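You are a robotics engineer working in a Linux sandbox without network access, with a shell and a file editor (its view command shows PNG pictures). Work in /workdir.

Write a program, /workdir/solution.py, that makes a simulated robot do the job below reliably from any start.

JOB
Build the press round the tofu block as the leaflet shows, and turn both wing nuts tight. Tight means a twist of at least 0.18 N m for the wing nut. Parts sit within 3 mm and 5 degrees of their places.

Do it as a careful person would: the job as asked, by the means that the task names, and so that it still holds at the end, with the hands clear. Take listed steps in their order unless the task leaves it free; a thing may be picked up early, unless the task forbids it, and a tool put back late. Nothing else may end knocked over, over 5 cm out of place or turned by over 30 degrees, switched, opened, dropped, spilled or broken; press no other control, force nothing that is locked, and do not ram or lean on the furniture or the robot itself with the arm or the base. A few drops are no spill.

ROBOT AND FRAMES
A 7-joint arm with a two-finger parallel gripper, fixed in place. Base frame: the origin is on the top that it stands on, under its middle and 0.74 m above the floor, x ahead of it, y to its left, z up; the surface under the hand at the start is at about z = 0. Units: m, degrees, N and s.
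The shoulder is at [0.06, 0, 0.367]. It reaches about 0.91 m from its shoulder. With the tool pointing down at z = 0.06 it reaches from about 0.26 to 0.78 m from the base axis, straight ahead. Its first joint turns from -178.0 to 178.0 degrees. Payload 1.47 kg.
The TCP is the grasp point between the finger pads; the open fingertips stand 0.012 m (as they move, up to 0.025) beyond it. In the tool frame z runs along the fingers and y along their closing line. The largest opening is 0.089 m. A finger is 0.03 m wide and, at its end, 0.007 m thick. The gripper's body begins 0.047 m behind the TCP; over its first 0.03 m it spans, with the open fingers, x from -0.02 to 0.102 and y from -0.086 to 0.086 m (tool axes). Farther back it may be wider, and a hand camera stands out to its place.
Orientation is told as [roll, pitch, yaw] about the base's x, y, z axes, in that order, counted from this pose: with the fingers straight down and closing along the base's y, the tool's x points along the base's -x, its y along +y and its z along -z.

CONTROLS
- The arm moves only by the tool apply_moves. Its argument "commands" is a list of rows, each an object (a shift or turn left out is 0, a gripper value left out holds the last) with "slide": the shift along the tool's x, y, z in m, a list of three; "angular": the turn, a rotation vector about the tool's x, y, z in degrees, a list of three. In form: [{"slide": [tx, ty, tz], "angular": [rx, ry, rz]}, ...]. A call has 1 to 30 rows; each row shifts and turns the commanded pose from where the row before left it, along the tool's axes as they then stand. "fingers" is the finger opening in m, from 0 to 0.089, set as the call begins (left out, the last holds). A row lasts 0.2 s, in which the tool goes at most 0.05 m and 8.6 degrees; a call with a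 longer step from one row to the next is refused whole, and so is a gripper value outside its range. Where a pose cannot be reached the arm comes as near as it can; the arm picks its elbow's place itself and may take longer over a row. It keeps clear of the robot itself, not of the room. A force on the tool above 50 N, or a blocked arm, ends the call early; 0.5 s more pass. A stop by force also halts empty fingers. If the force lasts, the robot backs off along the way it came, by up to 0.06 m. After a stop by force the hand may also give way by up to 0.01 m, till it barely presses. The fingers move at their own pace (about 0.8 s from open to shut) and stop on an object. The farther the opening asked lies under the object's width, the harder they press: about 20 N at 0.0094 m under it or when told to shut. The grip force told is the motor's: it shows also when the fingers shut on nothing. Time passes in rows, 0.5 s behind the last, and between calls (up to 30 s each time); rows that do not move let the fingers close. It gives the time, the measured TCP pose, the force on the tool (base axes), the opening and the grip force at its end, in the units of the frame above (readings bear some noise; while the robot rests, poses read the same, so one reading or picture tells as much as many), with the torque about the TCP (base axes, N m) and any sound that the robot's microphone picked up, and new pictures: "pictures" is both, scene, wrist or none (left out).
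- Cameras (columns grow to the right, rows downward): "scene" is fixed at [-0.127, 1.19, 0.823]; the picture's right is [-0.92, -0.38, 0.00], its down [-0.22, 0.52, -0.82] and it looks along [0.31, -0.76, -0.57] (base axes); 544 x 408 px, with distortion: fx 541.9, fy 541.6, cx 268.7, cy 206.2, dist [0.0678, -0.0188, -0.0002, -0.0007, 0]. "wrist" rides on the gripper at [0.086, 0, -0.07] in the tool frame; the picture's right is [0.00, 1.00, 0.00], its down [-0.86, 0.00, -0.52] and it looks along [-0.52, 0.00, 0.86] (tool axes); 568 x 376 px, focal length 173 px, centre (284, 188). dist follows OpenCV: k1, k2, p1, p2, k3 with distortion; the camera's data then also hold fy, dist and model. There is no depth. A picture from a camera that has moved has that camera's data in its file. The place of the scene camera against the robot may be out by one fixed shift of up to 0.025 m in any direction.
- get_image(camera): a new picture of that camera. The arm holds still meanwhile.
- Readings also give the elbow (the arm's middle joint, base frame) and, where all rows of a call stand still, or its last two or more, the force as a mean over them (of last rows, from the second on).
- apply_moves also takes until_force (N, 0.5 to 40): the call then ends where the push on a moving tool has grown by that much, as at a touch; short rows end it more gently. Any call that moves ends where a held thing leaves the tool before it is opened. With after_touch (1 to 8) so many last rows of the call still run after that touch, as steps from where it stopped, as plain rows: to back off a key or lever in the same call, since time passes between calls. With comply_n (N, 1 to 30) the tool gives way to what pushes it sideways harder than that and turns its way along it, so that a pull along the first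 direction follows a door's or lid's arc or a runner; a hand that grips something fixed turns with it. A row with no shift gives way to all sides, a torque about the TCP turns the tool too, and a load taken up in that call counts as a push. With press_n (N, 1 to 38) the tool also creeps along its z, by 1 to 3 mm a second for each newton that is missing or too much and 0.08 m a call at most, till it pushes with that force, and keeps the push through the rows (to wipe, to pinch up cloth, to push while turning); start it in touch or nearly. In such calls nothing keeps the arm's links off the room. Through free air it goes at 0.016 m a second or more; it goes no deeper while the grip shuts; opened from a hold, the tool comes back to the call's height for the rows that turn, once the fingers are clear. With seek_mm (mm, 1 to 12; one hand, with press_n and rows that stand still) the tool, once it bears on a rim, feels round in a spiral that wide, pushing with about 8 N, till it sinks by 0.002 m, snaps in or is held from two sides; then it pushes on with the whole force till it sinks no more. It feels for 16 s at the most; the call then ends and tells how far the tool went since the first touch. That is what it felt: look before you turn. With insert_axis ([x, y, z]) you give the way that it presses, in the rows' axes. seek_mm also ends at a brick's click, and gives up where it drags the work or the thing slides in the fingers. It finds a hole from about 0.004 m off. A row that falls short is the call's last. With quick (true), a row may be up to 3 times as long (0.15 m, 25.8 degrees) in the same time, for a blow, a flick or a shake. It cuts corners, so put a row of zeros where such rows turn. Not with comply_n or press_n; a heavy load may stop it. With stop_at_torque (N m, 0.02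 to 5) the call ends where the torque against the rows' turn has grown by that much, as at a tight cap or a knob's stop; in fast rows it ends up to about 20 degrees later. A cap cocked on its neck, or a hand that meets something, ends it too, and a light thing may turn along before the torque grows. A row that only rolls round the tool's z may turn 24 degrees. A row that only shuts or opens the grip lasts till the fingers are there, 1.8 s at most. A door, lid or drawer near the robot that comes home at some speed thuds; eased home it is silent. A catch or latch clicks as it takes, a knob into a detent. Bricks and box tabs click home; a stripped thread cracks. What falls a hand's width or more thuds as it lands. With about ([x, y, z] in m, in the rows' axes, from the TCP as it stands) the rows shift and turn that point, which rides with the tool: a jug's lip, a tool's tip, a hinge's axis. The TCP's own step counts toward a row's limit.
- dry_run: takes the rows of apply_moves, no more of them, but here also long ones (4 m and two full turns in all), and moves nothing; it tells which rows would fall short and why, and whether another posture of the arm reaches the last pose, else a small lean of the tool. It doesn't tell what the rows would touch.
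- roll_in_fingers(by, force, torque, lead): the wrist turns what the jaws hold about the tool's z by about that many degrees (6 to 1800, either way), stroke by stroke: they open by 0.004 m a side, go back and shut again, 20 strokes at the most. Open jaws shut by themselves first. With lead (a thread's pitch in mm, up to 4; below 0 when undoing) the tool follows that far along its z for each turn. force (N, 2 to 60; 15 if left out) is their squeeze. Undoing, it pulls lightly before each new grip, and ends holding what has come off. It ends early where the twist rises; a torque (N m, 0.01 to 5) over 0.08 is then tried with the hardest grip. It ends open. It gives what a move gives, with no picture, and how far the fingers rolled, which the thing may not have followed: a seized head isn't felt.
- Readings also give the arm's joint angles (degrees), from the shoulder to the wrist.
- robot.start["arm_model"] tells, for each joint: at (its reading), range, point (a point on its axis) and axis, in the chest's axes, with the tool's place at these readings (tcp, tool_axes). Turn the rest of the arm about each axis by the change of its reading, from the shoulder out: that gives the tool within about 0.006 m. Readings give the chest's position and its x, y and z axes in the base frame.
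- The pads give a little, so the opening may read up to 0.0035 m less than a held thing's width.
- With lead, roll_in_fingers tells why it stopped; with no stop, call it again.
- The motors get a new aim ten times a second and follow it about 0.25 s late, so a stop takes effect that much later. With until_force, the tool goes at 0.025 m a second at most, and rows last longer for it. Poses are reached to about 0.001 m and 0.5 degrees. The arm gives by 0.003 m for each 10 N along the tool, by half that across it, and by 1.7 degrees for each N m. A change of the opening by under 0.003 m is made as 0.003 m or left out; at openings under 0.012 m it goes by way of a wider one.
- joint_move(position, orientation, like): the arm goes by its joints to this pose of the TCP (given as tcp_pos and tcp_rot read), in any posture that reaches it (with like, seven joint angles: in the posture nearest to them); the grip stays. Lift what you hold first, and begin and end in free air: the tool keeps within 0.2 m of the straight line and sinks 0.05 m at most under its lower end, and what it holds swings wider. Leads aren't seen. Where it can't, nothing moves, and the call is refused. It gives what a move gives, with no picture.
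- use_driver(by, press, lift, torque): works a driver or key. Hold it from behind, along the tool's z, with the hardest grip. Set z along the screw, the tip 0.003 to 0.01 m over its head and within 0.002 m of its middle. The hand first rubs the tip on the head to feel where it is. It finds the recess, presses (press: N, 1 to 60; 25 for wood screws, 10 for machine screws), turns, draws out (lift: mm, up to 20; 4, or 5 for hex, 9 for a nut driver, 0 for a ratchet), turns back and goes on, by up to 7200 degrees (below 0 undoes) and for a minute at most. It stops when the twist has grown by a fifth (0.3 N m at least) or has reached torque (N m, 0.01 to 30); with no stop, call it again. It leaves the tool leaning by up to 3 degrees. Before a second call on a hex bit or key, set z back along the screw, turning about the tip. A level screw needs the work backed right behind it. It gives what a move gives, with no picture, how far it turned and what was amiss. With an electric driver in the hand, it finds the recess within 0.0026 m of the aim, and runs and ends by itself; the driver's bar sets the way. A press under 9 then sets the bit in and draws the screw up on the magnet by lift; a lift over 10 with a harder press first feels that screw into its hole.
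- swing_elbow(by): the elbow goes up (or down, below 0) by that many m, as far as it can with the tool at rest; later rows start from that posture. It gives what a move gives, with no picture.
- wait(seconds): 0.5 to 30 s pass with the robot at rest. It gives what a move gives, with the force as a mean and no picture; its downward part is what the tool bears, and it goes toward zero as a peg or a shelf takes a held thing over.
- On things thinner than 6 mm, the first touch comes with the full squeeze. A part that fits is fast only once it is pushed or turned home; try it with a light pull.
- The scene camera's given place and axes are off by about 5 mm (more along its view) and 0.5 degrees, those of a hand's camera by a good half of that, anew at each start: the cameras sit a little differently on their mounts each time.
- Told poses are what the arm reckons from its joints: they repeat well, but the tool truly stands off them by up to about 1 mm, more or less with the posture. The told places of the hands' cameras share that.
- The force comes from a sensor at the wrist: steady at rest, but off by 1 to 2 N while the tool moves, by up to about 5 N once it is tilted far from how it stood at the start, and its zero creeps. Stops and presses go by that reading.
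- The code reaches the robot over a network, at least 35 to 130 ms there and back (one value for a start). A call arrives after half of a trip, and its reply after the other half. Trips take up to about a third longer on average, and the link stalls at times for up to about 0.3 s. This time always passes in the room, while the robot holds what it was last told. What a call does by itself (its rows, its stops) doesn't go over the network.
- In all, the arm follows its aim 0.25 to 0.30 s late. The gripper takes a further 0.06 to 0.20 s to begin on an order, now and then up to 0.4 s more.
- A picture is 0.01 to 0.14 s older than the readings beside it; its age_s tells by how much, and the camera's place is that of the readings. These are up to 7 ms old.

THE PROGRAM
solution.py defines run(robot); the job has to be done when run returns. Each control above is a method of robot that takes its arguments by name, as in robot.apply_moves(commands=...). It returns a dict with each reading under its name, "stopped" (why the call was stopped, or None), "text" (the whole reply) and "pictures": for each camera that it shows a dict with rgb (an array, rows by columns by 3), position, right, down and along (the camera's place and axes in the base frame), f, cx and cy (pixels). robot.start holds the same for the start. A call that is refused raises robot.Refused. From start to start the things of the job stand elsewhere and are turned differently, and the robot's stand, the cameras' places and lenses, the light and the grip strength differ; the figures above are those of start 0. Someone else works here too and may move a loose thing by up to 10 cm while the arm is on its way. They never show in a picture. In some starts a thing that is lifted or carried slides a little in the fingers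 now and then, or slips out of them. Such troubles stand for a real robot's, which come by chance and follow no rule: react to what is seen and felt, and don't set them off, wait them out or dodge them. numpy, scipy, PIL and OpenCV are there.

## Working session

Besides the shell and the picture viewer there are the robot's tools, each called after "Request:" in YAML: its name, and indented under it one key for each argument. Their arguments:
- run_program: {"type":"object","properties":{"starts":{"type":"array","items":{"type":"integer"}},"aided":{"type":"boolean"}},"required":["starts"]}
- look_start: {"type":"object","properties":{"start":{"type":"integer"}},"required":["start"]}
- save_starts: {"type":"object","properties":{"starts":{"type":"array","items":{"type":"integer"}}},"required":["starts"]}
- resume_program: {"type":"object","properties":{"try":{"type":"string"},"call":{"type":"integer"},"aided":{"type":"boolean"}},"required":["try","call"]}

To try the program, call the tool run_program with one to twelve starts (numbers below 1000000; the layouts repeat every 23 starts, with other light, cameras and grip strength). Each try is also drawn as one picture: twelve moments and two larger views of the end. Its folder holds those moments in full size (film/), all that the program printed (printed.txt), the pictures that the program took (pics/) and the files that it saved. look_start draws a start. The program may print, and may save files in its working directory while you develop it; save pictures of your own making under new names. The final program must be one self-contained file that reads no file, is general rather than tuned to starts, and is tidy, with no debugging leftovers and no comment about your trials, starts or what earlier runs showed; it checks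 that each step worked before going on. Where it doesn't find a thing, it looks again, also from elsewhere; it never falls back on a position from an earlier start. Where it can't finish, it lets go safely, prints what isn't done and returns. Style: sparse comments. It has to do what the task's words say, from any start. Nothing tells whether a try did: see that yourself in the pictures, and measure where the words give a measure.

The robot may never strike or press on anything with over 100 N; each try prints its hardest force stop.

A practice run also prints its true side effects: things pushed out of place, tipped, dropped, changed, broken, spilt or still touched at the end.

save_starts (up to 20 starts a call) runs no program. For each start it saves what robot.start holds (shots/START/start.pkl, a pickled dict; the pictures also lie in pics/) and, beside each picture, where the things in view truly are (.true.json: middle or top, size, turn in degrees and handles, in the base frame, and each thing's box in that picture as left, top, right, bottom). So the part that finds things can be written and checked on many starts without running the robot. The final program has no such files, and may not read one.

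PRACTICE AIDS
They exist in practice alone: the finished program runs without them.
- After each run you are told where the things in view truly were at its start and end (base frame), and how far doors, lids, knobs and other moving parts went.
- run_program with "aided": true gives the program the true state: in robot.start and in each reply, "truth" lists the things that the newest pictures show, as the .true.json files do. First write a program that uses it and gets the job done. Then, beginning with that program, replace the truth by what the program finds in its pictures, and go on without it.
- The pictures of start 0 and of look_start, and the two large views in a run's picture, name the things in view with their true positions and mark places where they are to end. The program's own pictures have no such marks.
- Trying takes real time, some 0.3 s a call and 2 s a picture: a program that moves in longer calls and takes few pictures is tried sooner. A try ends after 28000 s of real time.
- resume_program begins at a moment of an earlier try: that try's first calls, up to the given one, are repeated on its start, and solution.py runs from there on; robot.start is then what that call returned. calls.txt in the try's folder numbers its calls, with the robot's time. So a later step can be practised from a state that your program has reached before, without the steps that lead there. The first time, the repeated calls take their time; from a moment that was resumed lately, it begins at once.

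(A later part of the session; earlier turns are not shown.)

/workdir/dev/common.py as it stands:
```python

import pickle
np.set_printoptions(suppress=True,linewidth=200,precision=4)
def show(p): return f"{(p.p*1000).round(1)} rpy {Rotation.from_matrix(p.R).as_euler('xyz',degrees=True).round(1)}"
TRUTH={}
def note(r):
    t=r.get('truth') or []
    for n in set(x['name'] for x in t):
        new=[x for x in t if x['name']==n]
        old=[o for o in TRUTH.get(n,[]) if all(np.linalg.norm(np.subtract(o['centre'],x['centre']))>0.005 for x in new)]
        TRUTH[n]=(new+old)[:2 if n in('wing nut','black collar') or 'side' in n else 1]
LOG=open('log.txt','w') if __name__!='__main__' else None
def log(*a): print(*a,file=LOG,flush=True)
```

```bash
cd /workdir; ls; ls -d runs/07* 2>/dev/null | head -30; cp -r src tmp/src_078; cat mk.sh; wc -l src/*
```

```text
dev
ed.sh
mk.sh
pics
runs
shots
solution.py
src
start0
tmp
runs/070_start101
runs/071_start33
runs/072_start33
runs/073_start33
runs/074_start101
runs/075_start6
runs/076_start33
runs/077_start6
runs/078_start101
runs/078_start12
runs/078_start15
runs/078_start33
runs/078_start6
#!/bin/bash
cd /workdir; if [ $# -eq 0 ]; then cat src/*.py > solution.py; else cat src/*.py dev/common.py "$@" > solution.py; fi; python3 -c "exec(open('solution.py').read())"
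   158 src/a_geom.py
   155 src/b_parts.py
   223 src/c_fit.py
   122 src/c_gind.py
   207 src/d_arm.py
   207 src/e_bench.py
   339 src/f_plan.py
   205 src/g_eyes.py
   398 src/h_build.py
  2014 total
```

```bash
cd /workdir; cat dev/lg.sh; dev/lg.sh 078_12 1 120 170
```

```text
#!/bin/bash
# lg.sh run from to
if [[ $1 == *_* ]]; then f=/workdir/runs/${1/_/_start}/log.txt; else f=$(ls /workdir/runs/$1*/log.txt|head -1); fi
awk -v a=$2 -v b=$3 '{ if ($1=="m"||$1=="j") n=$2; else if (NF>1 && $(NF-1)=="call") n=$NF; if (n>=a && n<=b) print }' $f | sed "s/^ *//; s/  */ /g; s/, /,/g; s/\[ /[/g; s/\. / /g; s/\.\]/]/g; s/ \]/]/g; s/until_force/uf/; s/'//g; s/: the force on the tool changed.*/ F/; s/ t [0-9.]* / /" | cut -c1-${4:-230}
m 1 1 [0 0 0] {fingers: 0.089} [255.7 451.2 342.5] [0.0,0.0,0.0] w 88.8 g 0.1 F [-0.1,-0.2,0.4] T [0.04,-0.01,0.0] 
> travel [60 360 320] rpy [180 -12 160] call 1
j 2 [60 360 320] [82 -23 2 142 14 59 -84] [-2 -0 1 -0 0 0 -0] w 88.8 g 0.1 
> travel [266.5 294.9 320] rpy [180 -12 125] call 3
j 4 [266 296 320] [52 -23 -3 142 12 59 -82] [-0 0 0 -0 0 0 -0] w 88.8 g 0.0 
> travel [398.3 123.1 320] rpy [180 -12 90] call 5
j 6 [397 123 320] [17 -23 -3 142 12 59 -82] [1 -0 -1 0 -0 0 0] w 88.8 g 0.0 
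> travel [407.7 -93.2 320] rpy [180 -12 55] call 7
j 8 [408 -92 320] [-18 -23 -3 142 12 59 -82] [-1 -0 1 0 0 -0 -0] w 88.8 g 0.1 
> travel [291.4 -275.8 320] rpy [180 -12 20] call 9
j 10 [292 -275 320] [-53 -23 -3 142 12 59 -82] [1 -0 -1 -0 -0 0 0] w 88.8 g 0.1 
> travel [91.4 -358.6 320] rpy [180 -12 -15] call 11
j 12 [91 -358 320] [-88 -23 -3 142 12 59 -82] [3 -0 -3 0 -1 -0 1] w 88.8 g 0.1 
> travel [-120 -311.8 320] rpy [180 -12 -50] call 13
j 14 [-121 -311 320] [-117 -23 -8 142 10 58 -80] [4 -1 -4 0 -2 -0 1] w 88.8 g 0.0 
> study_base [300.9 330.9 0] rpy [0 0 90]  call 15
> travel [300.9 330.9 190] rpy [180 0 153.9] call 15
j 16 [301 332 197] [54 1 -0 140 0 39 -100] [-11 0 11 -0 -0 0 0] w 88.8 g 0.1 
m 17 1 [0 0 7] {} [300.7 331.3 190] [-0.2,0.2,-25.9] w 88.8 g 0.1 F [-0.2,-0.1,0.1] T [0.02,-0.05,0.0] 
> travel [300.9 330.9 190] rpy [180 0 -46.1] call 18
m 19 2 [0 0 -7] {} [300.5 330.8 196.9] [-0.1,0.1,-25.9] w 88.8 g 0.1 F [0.3,0.1,0.0] T [-0.01,0.04,-0.01] 
j 20 [301 330 196] [54 1 0 140 -0 39 100] [-12 -0 12 0 -0 -0 0] w 88.8 g 0.0 
m 21 1 [0 0 7] {} [300.9 330.9 189.5] [-0.1,0.1,134.1] w 88.8 g 0.0 F [-0.1,0.3,-0.1] T [-0.06,-0.02,0.0] 
> travel [300.9 330.9 190] rpy [180 0 -0] call 22
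m 23 2 [0 0 -7] {} [300.8 330.9 197.2] [-0.2,0.1,134.1] w 88.8 g 0.0 F [0.0,-0.1,-0.2] T [0.01,0.0,-0.01] 
j 24 [301 331 197] [50 1 4 140 -0 39 54] [-9 0 9 0 -0 -0 0] w 88.8 g 0.0 
m 25 1 [0 0 7] {} [300.6 330.5 189.6] [-0.1,0.0,179.9] w 88.8 g 0.1 F [0.2,0.2,0.2] T [-0.03,0.01,0.0] 
m 27 1 [0.4 -1.8 0] {fingers: 0.04} [301.1 333 189.5] [-0.1,0.0,179.9] w 40.0 g 0.1 F [0.2,-0.2,0.2] T [0.02,0.01,0.0] 
m 28 5 [0 0 80] {} [301.2 332.6 109.9] [-0.1,0.0,179.9] w 40.0 g 0.1 F [0.2,0.2,-0.2] T [-0.02,0.02,0.0] 
> survey_boards  call 29
m 30 6 [0 0 -98.9] {} [301.1 333 209] [-0.2,0.1,179.9] w 40.0 g 0.1 F [0.4,0.5,0.1] T [-0.06,0.05,-0.02] 
m 31 1 [0 0 0] {fingers: 0.089} [301 333.1 208.9] [-0.2,0.1,179.9] w 88.8 g 0.1 F [0.5,0.0,-0.1] T [0.01,0.06,-0.01] 
> look_at [0.3764 0.6142 -0] -70 call 31
> travel [312.6 593 250] rpy [180 0 -7.3] call 31
j 32 [313 593 249] [67 39 -0 75 0 66 74] [-0 -0 1 0 -0 -0 0] w 88.8 g 0.0 
> look_at [0.2461 0.6654 -0] 70 call 33
> travel [278.4 606.5 250] rpy [180 0 144.4] call 33
j 34 [279 607 250] [70 39 0 75 -0 66 -74] [-2 0 3 -0 -2 0 1] w 88.8 g 0.2 
> look_at [0.3122 -0.0407 -0.0002] -70 call 35
> travel [333.1 5.9 250] rpy [-180 0 -109.2] call 35
j 36 [332 6 250] [1 -35 1 161 0 54 110] [-2 -0 2 0 1 0 -1] w 88.8 g 0.1 
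> look_at [0.2958 0.0984 -0.0002] 70 call 37
> travel [326.9 58 250] rpy [180 0 122.6] call 37
j 38 [326 58 250] [13 -35 -1 161 -0 54 -110] [1 -0 -1 0 -1 -0 1] w 88.8 g 0.1 
long side [197.3 619.7 40.8] rpy [-0 0 -89.9]
long side [272.4 620 40.9] rpy [0 0 -89.9]
short side [347.3 620.2 36.9] rpy [0 -0 -89.8]
short side [422.6 620.3 36.9] rpy [-0 -0 -89.9]
tofu [207.6 103.6 27.7] rpy [-0 0 90.7]
lid [234 -77.6 30] rpy [-0 0 34.2]
bar [404 30.8 18] rpy [0 0 90.8]
collar [455.7 59.4 16] rpy [-0 -0 1.2]
collar [272.7 112.2 16] rpy [-0 -0 -1.2]
wing nut [361.2 -139.2 9.8] rpy [84.6 -22 105.9]
wing nut [460.6 -62.7 19.3] rpy [88.4 1.1 126.1]
> mount_part tofu call 39
> find tofu call 39
> attempt tofu [207.6 103.6 27.7] rpy [-0 0 90.7] call 39
> approach tofu [207.6 103.6 27.7] rpy [-0 0 90.7]  call 39
> travel [212.9 108.1 200.5] rpy [180 15 0.7] [206.6 103.6 60.9] rpy [180 15 0.7] [206.6 103.6 32] rpy [180 15 0.7] call 39
j 40 [214 108 200] [89 3 -65 144 -169 -49 -166] [-6 -0 6 -0 -0 0 1] w 88.8 g 0.1 
m 41 1 [-1.1 0.8 0.3] {} [213 107.9 200.4] [-0.1,-15.1,-179.4] w 88.8 g 0.0 F [0.1,-0.5,0.0] T [0.09,0.0,-0.04] 
m 42 4 [14.3 4.4 78.6] {fingers: 0.089} [206.5 103.3 120.7] [0.0,-15.1,-179.4] w 88.8 g 0.0 F [0.0,-0.7,0.0] T [0.12,0.0,-0.03] 
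= recognise 0.9511 tofu [207.7 103.5 27.6] rpy [-0 0 90.8] TRUE d [-0.3 -0.5 -0.4] yaw -89.0 tilt 0 v15
m 44 10 [12.5 0.2 46.4] {uf: 6} [206.3 103.4 72.9] [-0.1,-15.1,-179.4] w 88.8 g 0.0 F [0.2,-0.2,0.0] T [0.05,0.01,-0.03] 
= recognise 0.8883 tofu [207.5 103.5 27.4] rpy [-0 -0 90.8] TRUE d [-0.5 -0.5 -0.6] yaw -89.0 tilt 0 v16
> reach_for tofu [207.5 103.5 27.4] rpy [-0 -0 90.8]  call 45
m 46 2 [1.4 -0.1 5.8] {fingers: 0.089} [206.4 103.2 66.9] [-0.1,-15.1,-179.4] w 88.8 g 0.0 F [0.0,-0.5,0.1] T [0.09,0.0,-0.04] 
m 47 18 [9 0 33.9] {uf: 4} [206 103.5 31.2] [-0.1,-15.1,-179.4] w 88.8 g 0.1 F [0.3,-0.6,0.1] T [0.09,0.04,-0.03] 
> take tofu [207.5 103.5 27.4] rpy [-0 -0 90.8]  call 47
> squeeze_gently  call 47
m 48 6 [0 0 0] {fingers: 0.0885} [206 103.5 31.4] [-0.1,-15.1,-179.4] w 88.8 g 0.2 F [0.2,-0.5,0.2] T [0.07,0.02,-0.02] 
m 49 6 [-1.2 0 -4.5] {fingers: 0.0766} [206.2 103.5 36] [-0.1,-15.1,-179.4] w 77.5 g 4.7 F [-0.2,-0.6,0.1] T [0.1,-0.03,-0.03] 
m 50 1 [-1 0 -3.9] {} [206 103.5 39.4] [-0.1,-15.1,-179.4] w 77.2 g 3.5 F [-0.1,-0.4,-1.8] T [0.05,-0.02,-0.03] 
m 51 3 [0 0 0] {} [205.9 103.6 39.4] [-0.1,-15.1,-179.4] w 77.2 g 3.5 F [-0.2,-0.5,-1.7] T [0.06,-0.04,-0.04] 
m 52 5 [-4.1 0 -15.5] {uf: 15} [206.1 103.5 55.9] [-0.1,-15.1,-179.4] w 77.2 g 3.4 F [-0.1,-0.4,-1.8] T [0.06,-0.01,-0.02] 
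= inspect_grip 0.1845 vs grasp [-0.1 -0.5 -7.6] rpy [-0.1 0.1 0.2] TRUE d [-0.3 -0.6 -4.1] yaw -89.0 tilt 0 v17
> line_up [0 0 46] rpy [0 0 0] call 53
> travel [299.7 332.7 129.7] rpy [-179.9 15.1 0.8] [299.7 332.7 58] rpy [-179.9 15.1 0.8] call 53
m 54 5 [-15.1 -2.7 -71.8] {} [210.7 106.8 129.6] [-0.1,-15.1,-179.4] w 75.6 g 0.1 F [-0.1,-0.5,0.1] T [0.08,-0.04,-0.03] stopped in row 5: the held thing left the tool; t
m 55 3 [0 0 0] {} [210.6 106.7 129.5] [-0.1,-15.1,-179.4] w 75.6 g 0.1 F [-0.3,-0.4,-0.1] T [0.07,-0.06,-0.03] 
! travel Lost("the tofu isnt in the fingers")
! line_up Lost("the tofu isnt in the fingers")
! attempt Lost("the tofu isnt in the fingers")
> recover tofu [207.7 103.4 43.9] rpy [-0 -0 90.8] call 55
m 56 3 [0 0 0] {} [210.6 106.7 129.5] [-0.1,-15.1,-179.4] w 75.6 g 0.1 F [-0.2,-0.6,0.0] T [0.08,-0.04,-0.03] 
m 57 1 [0 0 0] {fingers: 0.089} [210.6 106.7 129.5] [-0.1,-15.1,-179.4] w 88.8 g 0.1 F [-0.3,-0.3,0.1] T [0.04,-0.06,-0.02] 
m 58 5 [-15.7 -2.1 -69.3] {} [213.8 108.6 201.1] [-0.1,-15.1,-179.4] w 88.8 g 0.0 F [-0.1,-0.3,-0.3] T [0.04,-0.01,-0.03] 
m 59 1 [0 0 0] {fingers: 0.089} [214 108.5 200.7] [-0.1,-15.1,-179.4] w 88.8 g 0.1 F [0.0,-0.3,-0.1] T [0.04,-0.01,-0.03] 
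> find tofu call 59
> look_round [0.2097 0.1049 0] 80 call 59
> look_at [0.2097 0.1049 0] -80 call 59
> travel [204.8 161.6 250] rpy [180 0 -45] call 59
j 60 [226 184 250] [-3 -11 46 139 -170 -49 -100] [1 0 -1 0 -0 0 0] w 88.8 g 0.0 
m 61 2 [1.7 30.4 0] {} [204.5 161.4 249.5] [-0.2,0.0,135.0] w 88.8 g 0.0 F [0.2,0.0,-0.1] T [0.0,0.02,-0.01] 
> look_at [0.2097 0.1049 0] 80 call 62
> travel [261.3 80.9 250] rpy [180 0 115] call 62
j 63 [275 87 250] [-38 -18 50 142 -162 -51 64] [-0 -0 0 0 0 0 -1] w 88.8 g 0.0 
m 64 1 [0.8 -15.5 0] {} [261.7 80.9 249.5] [0.2,0.0,-64.7] w 88.8 g 0.0 F [0.4,0.2,0.3] T [-0.02,0.07,-0.01] 
= lead 0.84 tofu [206.8 103.7 27.7] rpy [0 -0 -89] TRUE d [-0.2 -0.3 -0.3] yaw -89.0 tilt 0 v19
= lead 0.41 tofu [222.4 120.2 27.7] rpy [0 0 -179.1] TRUE d [15.4 16.2 -0.3] yaw -89.0 tilt 0 v19
= lead 0.35 tofu [207.5 71.1 27.7] rpy [-0 -0 91.2] TRUE d [0.5 -32.9 -0.3] yaw -89.0 tilt 0 v19
> attempt tofu [206.8 103.7 27.7] rpy [0 -0 -89] call 65
> approach tofu [206.8 103.7 27.7] rpy [0 -0 -89]  call 65
> travel [212.7 108.6 200.5] rpy [180 15 1] [205.7 103.6 60.9] rpy [180 15 1] [205.7 103.6 32] rpy [180 15 1] call 65
j 66 [376 166 203] [46 -10 -17 150 -8 40 -22] [-3 0 3 0 1 -0 -0] w 88.8 g 0.1 
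j 67 [213 109 200] [127 -42 -81 147 145 -58 -104] [0 -2 1 1 -2 -1 2] w 88.8 g 0.0 
m 68 1 [-1.3 0.9 0.3] {} [212.3 109 200.1] [-0.1,-14.8,-179.0] w 88.8 g 0.1 F [0.4,-0.6,0.0] T [0.08,0.05,-0.03] 
m 69 5 [13.8 4.8 78.7] {fingers: 0.089} [205.6 103.7 121.1] [0.0,-15.1,-179.0] w 88.8 g 0.0 F [0.4,-0.8,0.1] T [0.1,0.04,-0.05] 
= recognise 0.9589 tofu [206.5 103.6 27.6] rpy [0 -0 -89.1] TRUE d [-0.5 -0.4 -0.4] yaw -89.0 tilt 0 v20
m 71 10 [12.2 0.1 46.6] {uf: 6} [205.2 103.8 72.9] [0.0,-15.1,-179.0] w 88.8 g 0.1 F [0.1,-0.8,-0.3] T [0.12,0.01,-0.03] 
= recognise 0.8643 tofu [206.3 103.7 27.5] rpy [0 0 -89] TRUE d [-0.7 -0.3 -0.5] yaw -89.0 tilt 0 v21
> reach_for tofu [206.3 103.7 27.5] rpy [0 0 -89]  call 72
m 73 2 [1.3 -0.1 5.9] {fingers: 0.089} [204.7 103.7 66.6] [0.0,-15.0,-179.0] w 88.8 g 0.1 F [0.1,-0.4,0.2] T [0.06,0.0,-0.02] 
m 74 18 [9 0 33.8] {uf: 4} [204.8 103.4 31.3] [0.0,-15.1,-179.0] w 88.8 g 0.1 F [0.1,-0.9,-0.2] T [0.13,0.01,-0.05] 
> take tofu [206.3 103.7 27.5] rpy [0 0 -89]  call 74
> squeeze_gently  call 74
m 75 6 [0 0 0] {fingers: 0.0885} [204.9 103.5 31.4] [0.0,-15.0,-179.0] w 88.8 g 0.1 F [-0.2,-0.9,-0.1] T [0.13,-0.03,-0.05] 
m 76 6 [-1.2 0 -4.5] {fingers: 0.0766} [205 103.8 35.7] [0.0,-15.0,-179.0] w 80.0 g 2.7 F [-0.4,-0.1,-0.8] T [0.07,-0.05,-0.03] 
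m 77 1 [-1 0 -3.9] {} [205.2 103.4 40.2] [0.1,-15.0,-179.0] w 80.4 g 0.0 F [-0.1,-0.6,0.1] T [0.09,-0.03,-0.04] 
m 78 3 [0 0 0] {} [205.3 103.3 39.7] [0.0,-15.0,-178.9] w 80.0 g 13.9 F [0.0,-0.5,-1.5] T [0.05,-0.01,-0.02] 
m 79 5 [-4.1 0 -15.5] {uf: 15} [205.1 103.4 53.6] [0.0,-14.9,-178.9] w 79.6 g 7.1 F [0.2,-0.5,-0.5] T [0.05,0.03,-0.01] stopped in row 5: the held thing left the tool; th
= inspect_grip 0.6277 vs grasp [-0.4 -0.1 -7.9] rpy [0 0 -0.1] TRUE d [1.1 0.8 13.4] yaw -89.0 tilt 0 v22
> line_up [0 0 46] rpy [0 0 0] call 80
> travel [302.2 333.1 129.9] rpy [-180 15 -179] [302.2 333.1 58.3] rpy [-180 15 -179] call 80
m 81 5 [-11.7 -5.6 -75.9] {} [213.4 108.9 130.4] [0.0,-14.9,-178.8] w 77.5 g 3.5 F [0.2,-0.5,-1.8] T [0.08,0.0,-0.03] 
refused joint_move it found no way there; nothing moved [82 10 -26 147 -28 17 -98]
refused joint_move it found no way there; nothing moved [111 -16 -62 149 53 -15 -98]
j 82 [415 191 205] [125 -30 -80 149 93 -31 -98] [-0 2 0 -0 1 2 -0] w 77.5 g 3.4 
refused joint_move it found no way there; nothing moved [111 -16 -62 149 53 -15 -98]
j 83 [453 251 266] [118 -22 -71 149 74 -22 -98] [-2 2 2 0 -1 2 1] w 77.5 g 3.8 
j 84 [450 314 306] [111 -16 -62 149 53 -15 -98] [3 -1 -2 -2 8 -1 -8] w 78.0 g 3.9 
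refused joint_move it found no way there; nothing moved [82 10 -26 147 -28 17 -98]
j 85 [373 394 265] [98 -3 -45 147 16 1 -102] [-0 0 0 -0 1 -0 -0] w 78.0 g 3.9 
j 86 [302 333 129] [82 10 -26 147 -28 17 -98] [1 0 -1 0 -0 -0 1] w 77.5 g 3.9 
= inspect_grip 0.6859 vs grasp [-0.4 -0.1 -7.9] rpy [0 0 -0.1] TRUE d [-1.8 -0.6 14.1] yaw 91.0 tilt 0 v23
= track_base 0.4586 [299 334.2 0] rpy [0 0 89.7] TRUE d [-0 0.2 -70] yaw -91.0 tilt 0
> search_base call 87
> look_at [0.299 0.3342 0] -80 0.28 call 87
> travel [259.2 363.2 280] rpy [180 0 -25.6] call 87
m 88 6 [-22 0 -82.1] {} [301.4 332.7 214.8] [0.1,-15.2,0.9] w 77.5 g 3.4 F [0.6,0.5,-1.9] T [-0.05,0.08,-0.03] 
j 89 [259 363 279] [71 -7 -9 133 -1 54 88] [2 -0 -1 0 -0 -0 0] w 77.5 g 3.5 
> look_at [0.299 0.3342 0] 80 0.28 call 90
> travel [339.3 305.9 280] rpy [180 0 134.4] call 90
j 91 [339 306 280] [54 -7 -7 133 -1 54 -86] [3 -0 -3 0 -0 -0 1] w 77.5 g 3.3 
= search_base None [298.5 334.4 -0.1] rpy [0 0 89.6] TRUE d [-0.5 0.4 -70.1] yaw -91.0 tilt 0
> line_up [0 0 46] rpy [0 0 0] 0 call 92
> travel [299.5 334.8 129.9] rpy [-180 15 179.7] [299.5 334.8 58.1] rpy [-180 15 179.7] call 92
j 93 [299 335 130] [82 10 -26 147 -28 18 -96] [-1 -0 1 0 -0 0 0] w 77.5 g 3.3 
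= inspect_grip 0.5189 vs grasp [-0.4 -0.1 -7.9] rpy [0 0 -0.1] TRUE d [-1.8 -0.6 13.5] yaw 90.0 tilt 0 v26
= track_base 0.6875 [298.7 334.3 0] rpy [0 0 89.6] TRUE d [-0.3 0.3 -70] yaw -91.0 tilt 0
m 95 1 [2.4 -0.1 9.7] {} [299.8 335.3 120.4] [0.1,-14.9,-0.3] w 77.2 g 0.6 F [0.7,0.9,0.8] T [-0.11,0.12,-0.02] 
m 96 10 [12.1 0 45.1] {uf: 5} [299.8 334.5 116.9] [0.0,-14.9,-0.3] w 76.0 g 0.0 F [0.7,0.5,0.1] T [-0.08,0.1,-0.03] stopped in row 1: the held thing left the tool; the co
! line_up Failed("the hand didnt get there (stopped in row 1: the held thing left the tool; the commanded pose is now the measured one)")
! line_up Failed("the hand didnt get there (stopped in row 1: the held thing left the tool; the commanded pose is now the measured one)")
! attempt Failed("the hand didnt get there (stopped in row 1: the held thing left the tool; the commanded pose is now the measured one)")
> recover tofu [298.2 334.4 117.5] rpy [0.1 0 89.6] call 96
m 97 3 [0 0 0] {} [299.8 334.6 116.9] [0.0,-14.9,-0.3] w 76.0 g 0.0 F [0.5,0.4,0.0] T [-0.06,0.06,-0.03] 
m 98 1 [0 0 0] {fingers: 0.089} [299.8 334.6 116.8] [0.0,-14.9,-0.3] w 88.8 g 0.1 F [0.7,0.3,0.2] T [-0.05,0.09,-0.03] 
m 99 6 [-21.5 0 -80.8] {} [299.7 334.1 200.6] [0.1,-14.9,-0.3] w 88.8 g 0.0 F [0.7,0.3,0.2] T [-0.03,0.12,-0.03] 
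m 100 1 [0 0 0] {fingers: 0.089} [299.7 334.2 200.3] [0.0,-14.9,-0.3] w 88.8 g 0.0 F [0.6,0.5,0.2] T [-0.05,0.1,-0.03] 
> find tofu call 100
> look_round [0.2969 0.3348 0] 80 call 100
> look_at [0.2969 0.3348 0] -80 call 100
> travel [257.4 364.2 250] rpy [180 0 -25.3] call 100
j 101 [258 364 250] [76 -5 -14 136 -2 49 88] [-6 0 6 0 1 0 -0] w 88.8 g 0.1 
> look_at [0.2969 0.3348 0] 80 call 102
> travel [337.8 307.3 250] rpy [180 0 134.7] call 102
j 103 [338 307 250] [58 -5 -10 136 -1 49 -86] [7 -0 -7 -0 -0 0 0] w 88.8 g 0.0 
= lead 0.93 tofu [296.9 334 46] rpy [0 0 87.8] TRUE d [-1.1 -0 0] yaw 87.0 tilt 0 v28
= lead 0.37 tofu [296.7 369.4 52.5] rpy [1.9 -9.1 89.7] TRUE d [-1.3 35.4 6.5] yaw 87.0 tilt 0 v28
= lead 0.34 tofu [295.2 300 45.7] rpy [0 -0 87.2] TRUE d [-2.8 -34 -0.3] yaw 87.0 tilt 0 v28
> attempt tofu [296.9 334 46] rpy [0 0 87.8] call 104
> travel [298.7 334.3 197] rpy [-180 0 89.6] call 104
j 105 [299 335 197] [94 1 -39 140 1 39 -36] [-28 -0 28 -0 -1 0 1] w 88.8 g 0.1 
m 106 1 [0 0 0] {fingers: 0.054} [299.1 334 196.6] [-0.1,0.0,-90.4] w 54.0 g 0.1 F [0.1,-0.1,-0.1] T [0.02,0.01,0.0] 
m 107 4 [0 0 -35] {} [298.7 334.2 232.3] [-0.1,0.0,-90.4] w 54.0 g 0.0 F [0.2,-0.1,0.2] T [0.02,0.02,0.0] 
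= confirm 0.9051 [0.1 1.6 46] rpy [0 -0 -1.8] TRUE d [-0.9 0.4 0] yaw 87.0 tilt 0 v29
```

```bash
cd /workdir; ./mk.sh; cat src/a_geom.py src/b_parts.py src/d_arm.py
```

```text
"""Builds the tofu press in the leaflet's order and tightens both wing nuts."""
import contextlib
import functools
import itertools

import cv2
import numpy as np
from scipy.spatial import ConvexHull
from scipy.spatial.distance import cdist
from scipy.spatial.transform import Rotation

MM = 0.001
X, Y, Z = np.eye(3)


# ---------------------------------------------------------------- geometry

def first(pair):
    return pair[0]


def second(pair):
    return pair[1]


def unit(v):
    return v / np.maximum(np.linalg.norm(v, axis=-1, keepdims=True), 1e-12)


def wrap(degrees):
    return (degrees + 180) % 360 - 180


def heading(v):
    return np.degrees(np.arctan2(v[1], v[0]))


def turn(axis, degrees):
    return cv2.Rodrigues(unit(np.asarray(axis, float)) * np.radians(degrees))[0]


def angle_between(a, b):
    return np.degrees(np.arccos(np.clip(unit(a) @ unit(b), -1, 1)))


def swing(a, b):
    """The shortest rotation that takes direction a to direction b."""
    return turn(np.cross(a, b) + 1e-9 * np.cross(a, [1, 2, 3]), angle_between(a, b))


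class Pose:
    def __init__(self, p=(0, 0, 0), R=np.eye(3)):
        self.p, self.R = np.array(p, float), np.array(R, float)

    def __matmul__(self, other):
        return Pose(self.p + self.R @ other.p, self.R @ other.R)

    def __call__(self, points):
        return np.asarray(points) @ self.R.T + self.p

    def inv(self):
        return Pose(-self.R.T @ self.p, self.R.T)

    def shifted(self, by):
        return Pose(self.p + by, self.R)

    def at_height(self, z):
        return Pose([self.p[0], self.p[1], z], self.R)

    def turned(self, R, about):
        return Pose(about + R @ (self.p - about), R @ self.R)

    def distance(self, other):
        return np.linalg.norm(self.p - other.p)

    def angle(self, other):
        return np.degrees(np.arccos(np.clip((np.sum(self.R * other.R) - 1) / 2, -1, 1)))

    x = property(lambda self: self.R[:, 0])
    y = property(lambda self: self.R[:, 1])
    z = property(lambda self: self.R[:, 2])
    tilt = property(lambda self: angle_between(self.z, Z))


def box(x, y, z):
    """Corners of a box. Each extent, in mm, is a (low, high) pair or a half width."""
    return np.array(list(itertools.product(*[(-e, e) if np.isscalar(e) else e for e in (x, y, z)]))) * MM


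def circle(x, radius, z, corners=32):
    a = np.linspace(0, 2 * np.pi, corners + 1)
    return np.stack([x + radius * np.cos(a), radius * np.sin(a), z + 0 * a], 1) * MM


def cylinder(x, radius, low, high):
    return np.vstack([circle(x, radius, low)[1:], circle(x, radius, high)[1:]])


def rectangle(x, y, z):
    return box(x, y, (z,))[[0, 1, 3, 2, 0]]


def along(a, b, spacing):
    """Cuts a line into equal stretches. Returns their middles and the vector of one."""
    n = max(1, round(np.linalg.norm(b - a) / spacing))
    return a + (b - a) * ((np.arange(n) + 0.5) / n)[:, None], (b - a) / n


STEP, BRIGHT_LINE, DARK_LINE = 0, 1, -1


class Solid:
    """A union of convex pieces, with points along its edges and along the lines drawn on it."""

    def __init__(self, pieces, lines=(), spacing=2.5 * MM):
        hulls = [ConvexHull(piece) for piece in pieces]
        self.pieces = pieces
        self.corners = np.vstack(pieces)
        self.low, self.high = self.corners.min(0), self.corners.max(0)
        self.planes = [np.unique(hull.equations.round(6) + 0.0, axis=0) for hull in hulls]
        rows = [row for hull in hulls for row in self._edge_rows(hull, spacing)]
        for line, kind in lines:
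            for a, b in zip(line, line[1:]):
                points, stretch = along(a, b, spacing)
                rows += [(p, stretch, Z, Z, False, kind) for p in points]
        self.points, self.stretches, self.left, self.right, self.smooth, self.kind = map(np.array, zip(*rows))

    def _edge_rows(self, hull, spacing):
        for i, neighbours in enumerate(hull.neighbors):
            for k, j in enumerate(neighbours):
                left, right = hull.equations[i, :3], hull.equations[j, :3]
                if j < i or left @ right > 0.9999:
                    continue
                a, b = hull.points[np.delete(hull.simplices[i], k)]
                (points, stretch), smooth = along(a, b, spacing), left @ right > 0.9
                beyond = [left + right] if smooth else [left - 0.1 * right, right - 0.1 * left]
                free = np.all([self.distance(points + 0.2 * MM * unit(v)) > 0 for v in beyond], axis=0)
                yield from ((p, stretch, left, right, smooth, STEP) for p in points[free])

    def distance(self, points):
        """A lower bound of each point's distance from the solid; negative inside."""
        return np.min([(points @ e[:, :3].T + e[:, 3]).max(1) for e in self.planes], axis=0)

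    def hides(self, points, eye):
        hidden = np.zeros(len(points), bool)
        for e in self.planes:
            near, far = points @ e[:, :3].T + e[:, 3] + 0.03 * MM, e[:, :3] @ eye + e[:, 3]
            t = near / np.where(near == far, 1e-12, near - far)
            enter = np.where(near > 0, np.where(far > 0, 2, t), 0).max(1)
            leave = np.where((near <= 0) & (far > 0), t, 1).min(1)
            hidden |= enter < leave
        return hidden

    def edges_seen_from(self, eye):
        sight = eye - self.points
        left, right = (sight * self.left).sum(1) > 0, (sight * self.right).sum(1) > 0
        index = np.flatnonzero(~self.smooth | (left != right))
        return index[~self.hides(self.points[index], eye)]


# ---------------------------------------------------------------- the kit (mm)
# The base's origin lies on the table under its middle; the other parts' origins are their middles.

BASE_TOP, GROOVE_Y, NOTCH_X, STUD_X, STUD_TOP = 28, 36, 52, 98, 140
SIGNS = (-1, 1)


def span(sign, a, b):
    return sign * a, sign * b


def wing(sign):
    outline = [(7, 2), (18, 9), (21, 21.5), (13.5, 22), (7, 11.5)]
    return np.array([(sign * x, y, z - 11) for x, z in outline for y in (-1.5, 1.5)]) * MM


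def bores(places, radius, heights):
    return [(circle(x, radius, z, 14), STEP) for x in places for z in heights]


BASE_PRINT = ([(rectangle(43.9, 28, BASE_TOP), BRIGHT_LINE)]
              + [(box((x,), 19, (BASE_TOP,)), DARK_LINE) for x in 13.3 * np.arange(-2.5, 3)])
UPRIGHT, ON_SIDE, UPSIDE_DOWN = np.eye(3), turn(X, 90), turn(X, 180)
TUMBLES = [(turn(Y, pitch) @ turn(X, roll), 360) for pitch in (0, -22, 22, -50, 50, -90, 90)
           for roll in np.linspace(0, 180, 1 + round(6 * np.cos(np.radians(pitch))))]


class Kind(Solid):
    """A solid with its colour (log red/green, log green/blue, log green), that colour's spread,
    and the ways it can rest: each an orientation and the turn after which it looks the same."""

    def __init__(self, name, pieces, colour, spread, rests, lines=(), spacing=2.5):
        super().__init__(pieces, lines, spacing * MM)
        self.name, self.colour, self.spread, self.rests = name, colour, spread, rests
        self.radius = np.linalg.norm(self.corners, axis=1).max()

    def surface(self):
        return np.vstack([skin(piece, min(self.radius / 15, 2.5 * MM)) for piece in self.pieces])

    def twins(self):
        """The turns about its own axis after which it looks the same."""
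        return [turn(Z, yaw) for yaw in range(0, 360, self.rests[0][1])]

    def likeness(self, colours):
        return np.exp(-(((colours - self.colour) / self.spread) ** 2).sum(-1) / 2)

    def resting(self, pose, level):
        return pose.shifted(Z * (level - pose(self.corners)[:, 2].min()))

    def levelled(self, pose):
        """The nearest pose in which it rests on level ground."""
        up = max((pose.R @ twin @ rest[2] for rest, _ in self.rests for twin in self.twins), key=lambda up: up[2])
        return pose.turned(swing(up, Z), pose.p)


BASE = Kind("base", [box(120, 80, (0, BASE_TOP))] + [cylinder(s * STUD_X, 7, BASE_TOP, 104) for s in SIGNS]
            + [cylinder(s * STUD_X, 3.7, 104, STUD_TOP - 0.3) for s in SIGNS],
            (0.15, 0.11, 4.55), (0.08, 0.07, 0.3), [(UPRIGHT, 180)],
            BASE_PRINT + [(rectangle(75.5, span(s, 30.5, 41.5), BASE_TOP), STEP) for s in SIGNS], 4)
TOFU = Kind("tofu", [box(43.6, 27.6, 17.7)], (0.04, 0.13, 5.5), (0.08, 0.09, 0.4), [(UPRIGHT, 180), (ON_SIDE, 180)])
LONG_SIDE = Kind("long side", [box(75, 5, (-31, 4)), box(46.5, 5, (4, 31))]
                 + [box(span(s, 57.5, 75), 5, (4, 31)) for s in SIGNS],
                 (0.26, 0.39, 4.9), (0.09, 0.1, 0.55), [(UPRIGHT, 180), (ON_SIDE, 360)])
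SHORT_SIDE = Kind("short side", [box(55, 5, (0, 27)), box(30.5, 5, (-27, 0))]
                  + [box(span(s, 41.5, 55), 5, (-27, 0)) for s in SIGNS],
                  (0.46, 0.27, 4.55), (0.1, 0.11, 0.55), [(UPRIGHT, 180), (ON_SIDE, 360)])
LID = Kind("lid", [box(46, 30, (-20, -8)), box(27.3, 12.7, (-8, 19.7))],
           (0.26, 0.37, 4.9), (0.09, 0.1, 0.55), [(UPRIGHT, 180)])
BAR = Kind("bar", [box(118, 15, 8)], (0.2, 0.15, 4.45), (0.09, 0.08, 0.3), [(UPRIGHT, 180), (ON_SIDE, 180)],
           bores((-STUD_X, STUD_X), 4.6, (-8, 8)), 3)
COLLAR = Kind("collar", [cylinder(0, 12, -6, 6)], (0.0, 0.01, 4.3), (0.07, 0.07, 0.35),
              [(UPRIGHT, 1), (ON_SIDE, 180)], bores((0,), 4.3, (-6, 6)))
NUT = Kind("wing nut", [cylinder(0, 9, -11, 2)] + [wing(s) for s in SIGNS], (0.02, 0.04, 5.2), (0.07, 0.07, 0.55),
           [(UPRIGHT, 180)] + [(ON_SIDE @ turn(Z, roll), 360) for roll in (-21, 0, 21)] + [(turn(X, 127), 360)],
           bores((0,), 4, (-11, 2)), 1.8)
RACK, BOARD = (Kind("board", [box(159.5, 159.5, (0, 10))], colour, (0.08, 0.08, 0.6), [(UPRIGHT, 90)], spacing=8)
               for colour in [(-0.16, 0.2, 4.95), (-0.22, 0.03, 4.85)])
REVERSIBLE = TOFU, BAR, COLLAR
RACK_SLOTS = list(zip([LONG_SIDE, LONG_SIDE, SHORT_SIDE, SHORT_SIDE], [(20, y, 10) for y in (-115, -40, 35, 110)]))
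HOLDERS = Solid([box(kind.high[0] / MM + 5, 10, (0, 12)) + np.array(at) * MM for kind, at in RACK_SLOTS], spacing=0.1)
LEAFLET = Kind("leaflet", [np.vstack([box(210, 97, (0,)), box(210, (85, 97), (265,))])],
               (0.04, 0.06, 5.55), (0.1, 0.1, 0.25), [(UPRIGHT, 360)], spacing=10)
BACKDROP = Solid([np.vstack([box(224, 102, (0,)), box(224, (80, 102), (269,))]), box(1500, (85, 400), (0, 1500))],
                 spacing=1)  # the leaflet, with a margin, and the wall behind it
STUDS = Solid(BASE.pieces[1:], spacing=0.1)
ROBOT_STAND = Solid([box(141, (-134, 219), (75, 100)), box((-23, 143), 36, (100, 430)), box((-5, 125), 80, (100, 430)),
                     box((-135, -75), (140, 200), (100, 900))], spacing=0.1)


def right_way_up(kind, pose):
    return pose @ Pose(R=UPSIDE_DOWN) if kind in REVERSIBLE and pose.z[2] < 0 else pose


def nearest_twin(kind, pose, like):
    return min((pose @ Pose(R=twin) for twin in kind.twins), key=like.angle)


def seat(x, y, z, yaw=0):
    return Pose(np.array([x, y, z]) * MM, turn(Z, yaw))


# The parts' places on the base, in the leaflet's order.
SEATS = {TOFU: [seat(0, 0, 46)],
         LONG_SIDE: [seat(0, s * GROOVE_Y, 51) for s in SIGNS],
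         SHORT_SIDE: [seat(s * NOTCH_X, 0, 55, 90) for s in SIGNS],
         LID: [seat(0, 0, 84)],
         BAR: [seat(0, 0, 112)],
         COLLAR: [seat(s * STUD_X, 0, 126) for s in SIGNS],
         NUT: [seat(s * STUD_X, 0, 143) for s in SIGNS]}


# ---------------------------------------------------------------- the hand (mm, tool frame)

def fingertip(opening):
    """How far the fingers reach beyond the TCP, in m."""
    return np.sqrt(0.055 ** 2 - (opening / 2 - 0.009) ** 2) - 0.030


def finger_pieces(opening):
    y, z = opening / 2 / MM, fingertip(opening) / MM
    knuckle = np.arctan2(z + 30, y - 9) - np.radians(29)
    outlines = [(15, [(y, z), (y + 7, z), (y + 7, z - 44), (y, z - 44)]),
                (10, [(y + 7, z - 10), (y + 13, z - 14), (y + 18, z - 46), (y + 4, z - 46)]),
                (15, [(y + 4, z - 42), (y + 11, z - 39), (y + 18, z - 44), (27, -80), (13, -72)]),
                (10, [(y + 15, z - 41), (y + 32, z - 57), (y + 26, z - 68), (y + 4, z - 53)]),
                (9, [(y + 30, z - 55), (35 + 57 * np.cos(knuckle), -91 + 57 * np.sin(knuckle)), (40, -98),
                     (y + 20, z - 65)])]
    return [np.array([(x, sign * a, b) for a, b in outline for x in (-half, half)]) * MM
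            for half, outline in outlines for sign in SIGNS]


def skin(piece, spacing):
    """Points all over a convex piece."""
    points = []
    for corners in piece[ConvexHull(piece).simplices]:
        n = int(np.ptp(corners, axis=0).max() / spacing * 1.5) + 1
        points += [np.array([i, j, n - i - j]) @ corners / n for i in range(n + 1) for j in range(n + 1 - i)]
    points = np.array(points)
    return np.vstack([piece, points[np.unique((points / spacing).round(), axis=0, return_index=True)[1]]])


HOUSING = np.vstack([skin(np.vstack([box(29, 30, (-47,)), box(33, 53, (-72,)), box(41, 55, (-160,))]), 10 * MM),
                     skin(box((-63, -36), 20, (-128, -82)), 10 * MM),
                     skin(box((72, 112), 17, (-108, -63)), 8 * MM),
                     skin(box((35, 100), 15, (-135, -92)), 12 * MM),
                     skin(cylinder(0, 52, -340, -160)[::4], 25 * MM)])


@functools.cache
def finger_skin(opening_mm):
    return np.vstack([skin(piece, 5 * MM) for piece in finger_pieces(opening_mm * MM)])


# ---------------------------------------------------------------- the arm

SHOULDER = np.array([0.06, 0.0, 0.367])
UPPER_ARM, FOREARM, WRIST = (0.293, 0.0525), (0.3425, 0.0775), (0.2468, 0.076)  # length and offset
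TOOL_DOWN = np.diag([-1.0, 1.0, -1.0])
WIDE_OPEN = 0.089


class Failed(Exception):
    """A step didn't work."""


class Lost(Failed):
    """A part isn't where it was thought to be."""


def pointing_down(p, camera_side):
    """The tool at p, fingers down, with its camera toward the given heading."""
    return Pose(p, turn(Z, camera_side + 180) @ TOOL_DOWN)


def around_shoulder(azimuth, radius, z):
    return SHOULDER * [1, 1, 0] + turn(Z, azimuth) @ [radius, 0, z]


def reach_of(p):
    return np.linalg.norm((p - SHOULDER)[:2])


def outward(p):
    return unit((p - SHOULDER) * [1, 1, 0])


def dot(a, b):
    return (a * b).sum(-1, keepdims=True)


def tool_at(joints):
    links = [0 * X, 0 * X, 0 * X, (UPPER_ARM[1], 0, UPPER_ARM[0]), (-FOREARM[1], 0, FOREARM[0]), 0 * X,
             (-WRIST[1], 0, WRIST[0])]
    pose = Pose(SHOULDER)
    for link, axis, angle in zip(links, itertools.cycle((Z, Y)), joints):
        pose = pose @ Pose(link, turn(axis, angle))
    return pose @ Pose(R=turn(Z, 180))


def postures(tool):
    """The elbow-up joint angles that reach a tool pose, and each one's loads: 0 at ease, 1 at a limit."""
    def angle(a, b, axis):
        return np.arctan2(dot(np.cross(a, b), axis), dot(a, b))

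    def link_axis(link, length, offset):
        return unit(link * length + np.cross(elbow_axis, link) * offset)

    roll, branch = (column.reshape(-1, 1) for column in np.meshgrid(np.radians(np.arange(-168, 169, 2)), SIGNS))
    offset, hinge = tool.x * np.cos(roll) - tool.y * np.sin(roll), -tool.y * np.cos(roll) - tool.x * np.sin(roll)
    wrist = tool.p - SHOULDER - WRIST[0] * tool.z - WRIST[1] * offset
    upper, fore, span = np.hypot(*UPPER_ARM), np.hypot(*FOREARM), np.sqrt(dot(wrist, wrist))

    # The elbow lies on a circle round the line to the wrist, where the forearm is square to the wrist's hinge.
    line, along_line = wrist / span, (upper ** 2 - fore ** 2 + span ** 2) / (2 * span)
    radius, across = np.sqrt(np.abs(upper ** 2 - along_line ** 2)), unit(hinge - line * dot(hinge, line))
    slant = np.arctan2(radius, span - along_line) + np.arctan2(FOREARM[1], FOREARM[0])
    aside = dot(hinge, line) / np.maximum(dot(hinge, across), 1e-9) / np.tan(slant)
    spoke = across * aside + np.cross(line, across) * branch * np.sqrt(np.abs(1 - aside ** 2))
    elbow = line * along_line + spoke * radius

    elbow_axis = unit(np.cross(elbow, wrist))
    upper_axis, fore_axis = link_axis(elbow, UPPER_ARM[0], -UPPER_ARM[1]), link_axis(wrist - elbow, *FOREARM)
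    side = unit(np.cross(Z, upper_axis))
    side *= np.where(dot(side, elbow_axis) < 0, -1, 1)
    joints = np.degrees(np.hstack([angle(Y, side, Z), angle(Z, upper_axis, side), angle(side, elbow_axis, upper_axis),
                                   angle(upper_axis, fore_axis, elbow_axis) % (2 * np.pi),
                                   angle(elbow_axis, hinge, fore_axis), angle(fore_axis, tool.z, hinge), roll]))
    swung, flipped = np.abs(elbow_axis[:, 2:]), joints[:, 5:6] < 10
    loads = np.hstack([(joints - [0, 0, 0, 104.5, 0, 42, 0]) / [172, 112, 120, 64, 170, 125, 170],
                       0.95 * flipped, np.sqrt(swung / 0.7)])
    loads[:, 3:4] += 0.25 * swung * ~flipped  # The robot draws a swung elbow back up, which folds it further.
    elbow_up = dot(elbow_axis, np.cross(Z, wrist))[:, 0] > 0
    usable = elbow_up & (np.abs(np.hstack([aside, along_line / upper, loads[:, :7]])) < 1).all(1)
    return joints[usable], np.abs(loads[usable])


def posture(tool):
    """The easiest joint angles for a tool pose, and their greatest load."""
    joints, loads = postures(tool)
    if not len(joints):
        return None, np.inf
    easiest = (loads ** 8).sum(1).argmin()
    return joints[easiest], loads[easiest].max()


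def posture_for(path, now, inertia):
    """The joint angles from which the tool can best go along a path. inertia favours those near the present ones."""
    costs, after = np.zeros(1), None
    for tool in path[::-1]:
        joints, loads = postures(tool)
        if not len(joints):
            raise Failed("a pose is out of reach")
        onward = 0 if after is None else (costs + cdist(joints, after, "sqeuclidean") / 150).min(1)
        costs, after = onward + (loads ** 8).sum(1) + loads[:, 2] ** 2 + loads[:, -1] ** 4, joints
    change = inertia * (((after - now) / 180) ** 2).sum(1) + 0.5 * (after[:, 5] * now[5] < 0)
    return after[np.argmin(costs / len(path) + change)]


def joint_routes(start, goal):
    """Ways between two postures, as lists of postures: the straight one, then ones that draw the arm in."""
    def drawn_in(share, shoulder):
        q = start + (goal - start) * share
        plumb = np.degrees(np.arctan(np.tan(np.radians(30 - shoulder)) * np.cos(np.radians(q[4]))))
        return np.array([q[0], shoulder, q[2], 150, q[4], plumb, q[6]])

    stations = [(0.5,), (0, 1), (0, 0.5, 1), (0, 0.25, 0.5, 0.75, 1)]
    return [[start, goal]] + [[start, *(drawn_in(share, shoulder) for share in shares), goal]
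                              for shares in stations for shoulder in (-10, -22, -35)]


def between(a, b, share):
    return Pose(a.p + (b.p - a.p) * share, a.R @ cv2.Rodrigues(cv2.Rodrigues(a.R.T @ b.R)[0] * share)[0])


def steps(a, b, stride=0.045, twist=8.0):
    n = int(max(a.distance(b) / stride, a.angle(b) / twist)) + 1
    return [between(a, b, (i + 1) / n) for i in range(n)]


class Arm:
    """The robot's controls in the base frame. aim is the commanded pose, pose the measured one."""

    def __init__(self, robot):
        self.robot = robot
        self._read(robot.start)
        self.aim = self.pose

    def _read(self, reply):
        self.reply = reply
        turned = Rotation.from_euler("xyz", reply["tcp_rot"], degrees=True).as_matrix()
        self.pose = Pose(reply["tcp_pos"], turned @ TOOL_DOWN)
        self.joints, self.opening = np.array(reply["joint angles"]), reply["gripper_width"]
        self.force, self.torque = np.array(reply["ft_force"]), np.array(reply["ft_torque"])
        self.squeeze, self.stopped = reply["gripper_force"], reply["stopped"]

    def _rows(self, path):
        """The rows for a path, rounded as the robot does it, and the pose at which they end."""
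        rows, end = [], self.aim
        for pose in path:
            move = end.inv() @ pose
            slide, angular = move.p.round(4), Rotation.from_matrix(move.R).as_rotvec(degrees=True).round(1)
            rows.append({"slide": slide.tolist(), "angular": angular.tolist()})
            end = end @ Pose(slide, turn(angular, np.linalg.norm(angular)))
        return rows, end

    def follow(self, path, **options):
        """Runs through the poses, one row each. Tells whether the tool got to the last."""
        for part in (path[i:i + 30] for i in range(0, len(path), 30)):
            rows, end = self._rows(part)
            try:
                self._read(self.robot.apply_moves(commands=rows, **options))
            except self.robot.Refused as reason:
                raise Failed(f"the robot refused a move ({reason})") from reason
            if self.stopped or self.pose.distance(end) > 5 * MM or self.pose.angle(end) > 3:
                passed = [self.pose]
                if "row's line" in str(self.stopped):
                    passed = [p for a, b in zip([self.aim] + part, part) for p in steps(a, b, 0.2 * MM, 0.2)]
                self.aim = min(passed, key=lambda p: p.distance(self.pose) + MM * p.angle(self.pose))
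                return False
            self.aim = end
        return True

    def line(self, goal, stride=0.045, **options):
        return self.follow(steps(self.aim, goal, stride), **options)

    def move(self, goal, stride=0.045, **options):
        if not self.line(goal, stride, **options):
            raise Failed(f"the hand didn't get there ({self.stopped or 'out of reach'})")

    def shift(self, by, stride=0.045, **options):
        return self.line(self.aim.shifted(by), stride, **options)

    def rest(self, rows=2, **options):
        return self.follow([self.aim] * rows, **options)

    def press_down(self, force, **options):
        self.rest(press_n=force, insert_axis=(-self.aim.R[2]).tolist(), **options)
        self.aim = self.pose

    def grip(self, opening):
        self.rest(1, fingers=float(np.clip(opening, 0, WIDE_OPEN)))

    def swing_to(self, joints, splits=3):
        """Goes straight to a posture by the joints, in shorter legs where the robot refuses a long one.

        Tells whether the robot found a way."""
        goal = tool_at(joints)
        angles = Rotation.from_matrix(goal.R @ TOOL_DOWN).as_euler("xyz", degrees=True)
        try:
            self._read(self.robot.joint_move(position=goal.p.tolist(), orientation=angles.tolist(),
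                                             like=joints.tolist()))
        except self.robot.Refused:
            return splits > 0 and all(self.swing_to(q, splits - 1) for q in ((self.joints + joints) / 2, joints))
        self.aim = goal
        if self.stopped or self.pose.distance(goal) > 5 * MM:
            self.aim = self.pose
            raise Failed(f"the arm stopped on its way ({self.stopped})")
        return True
```

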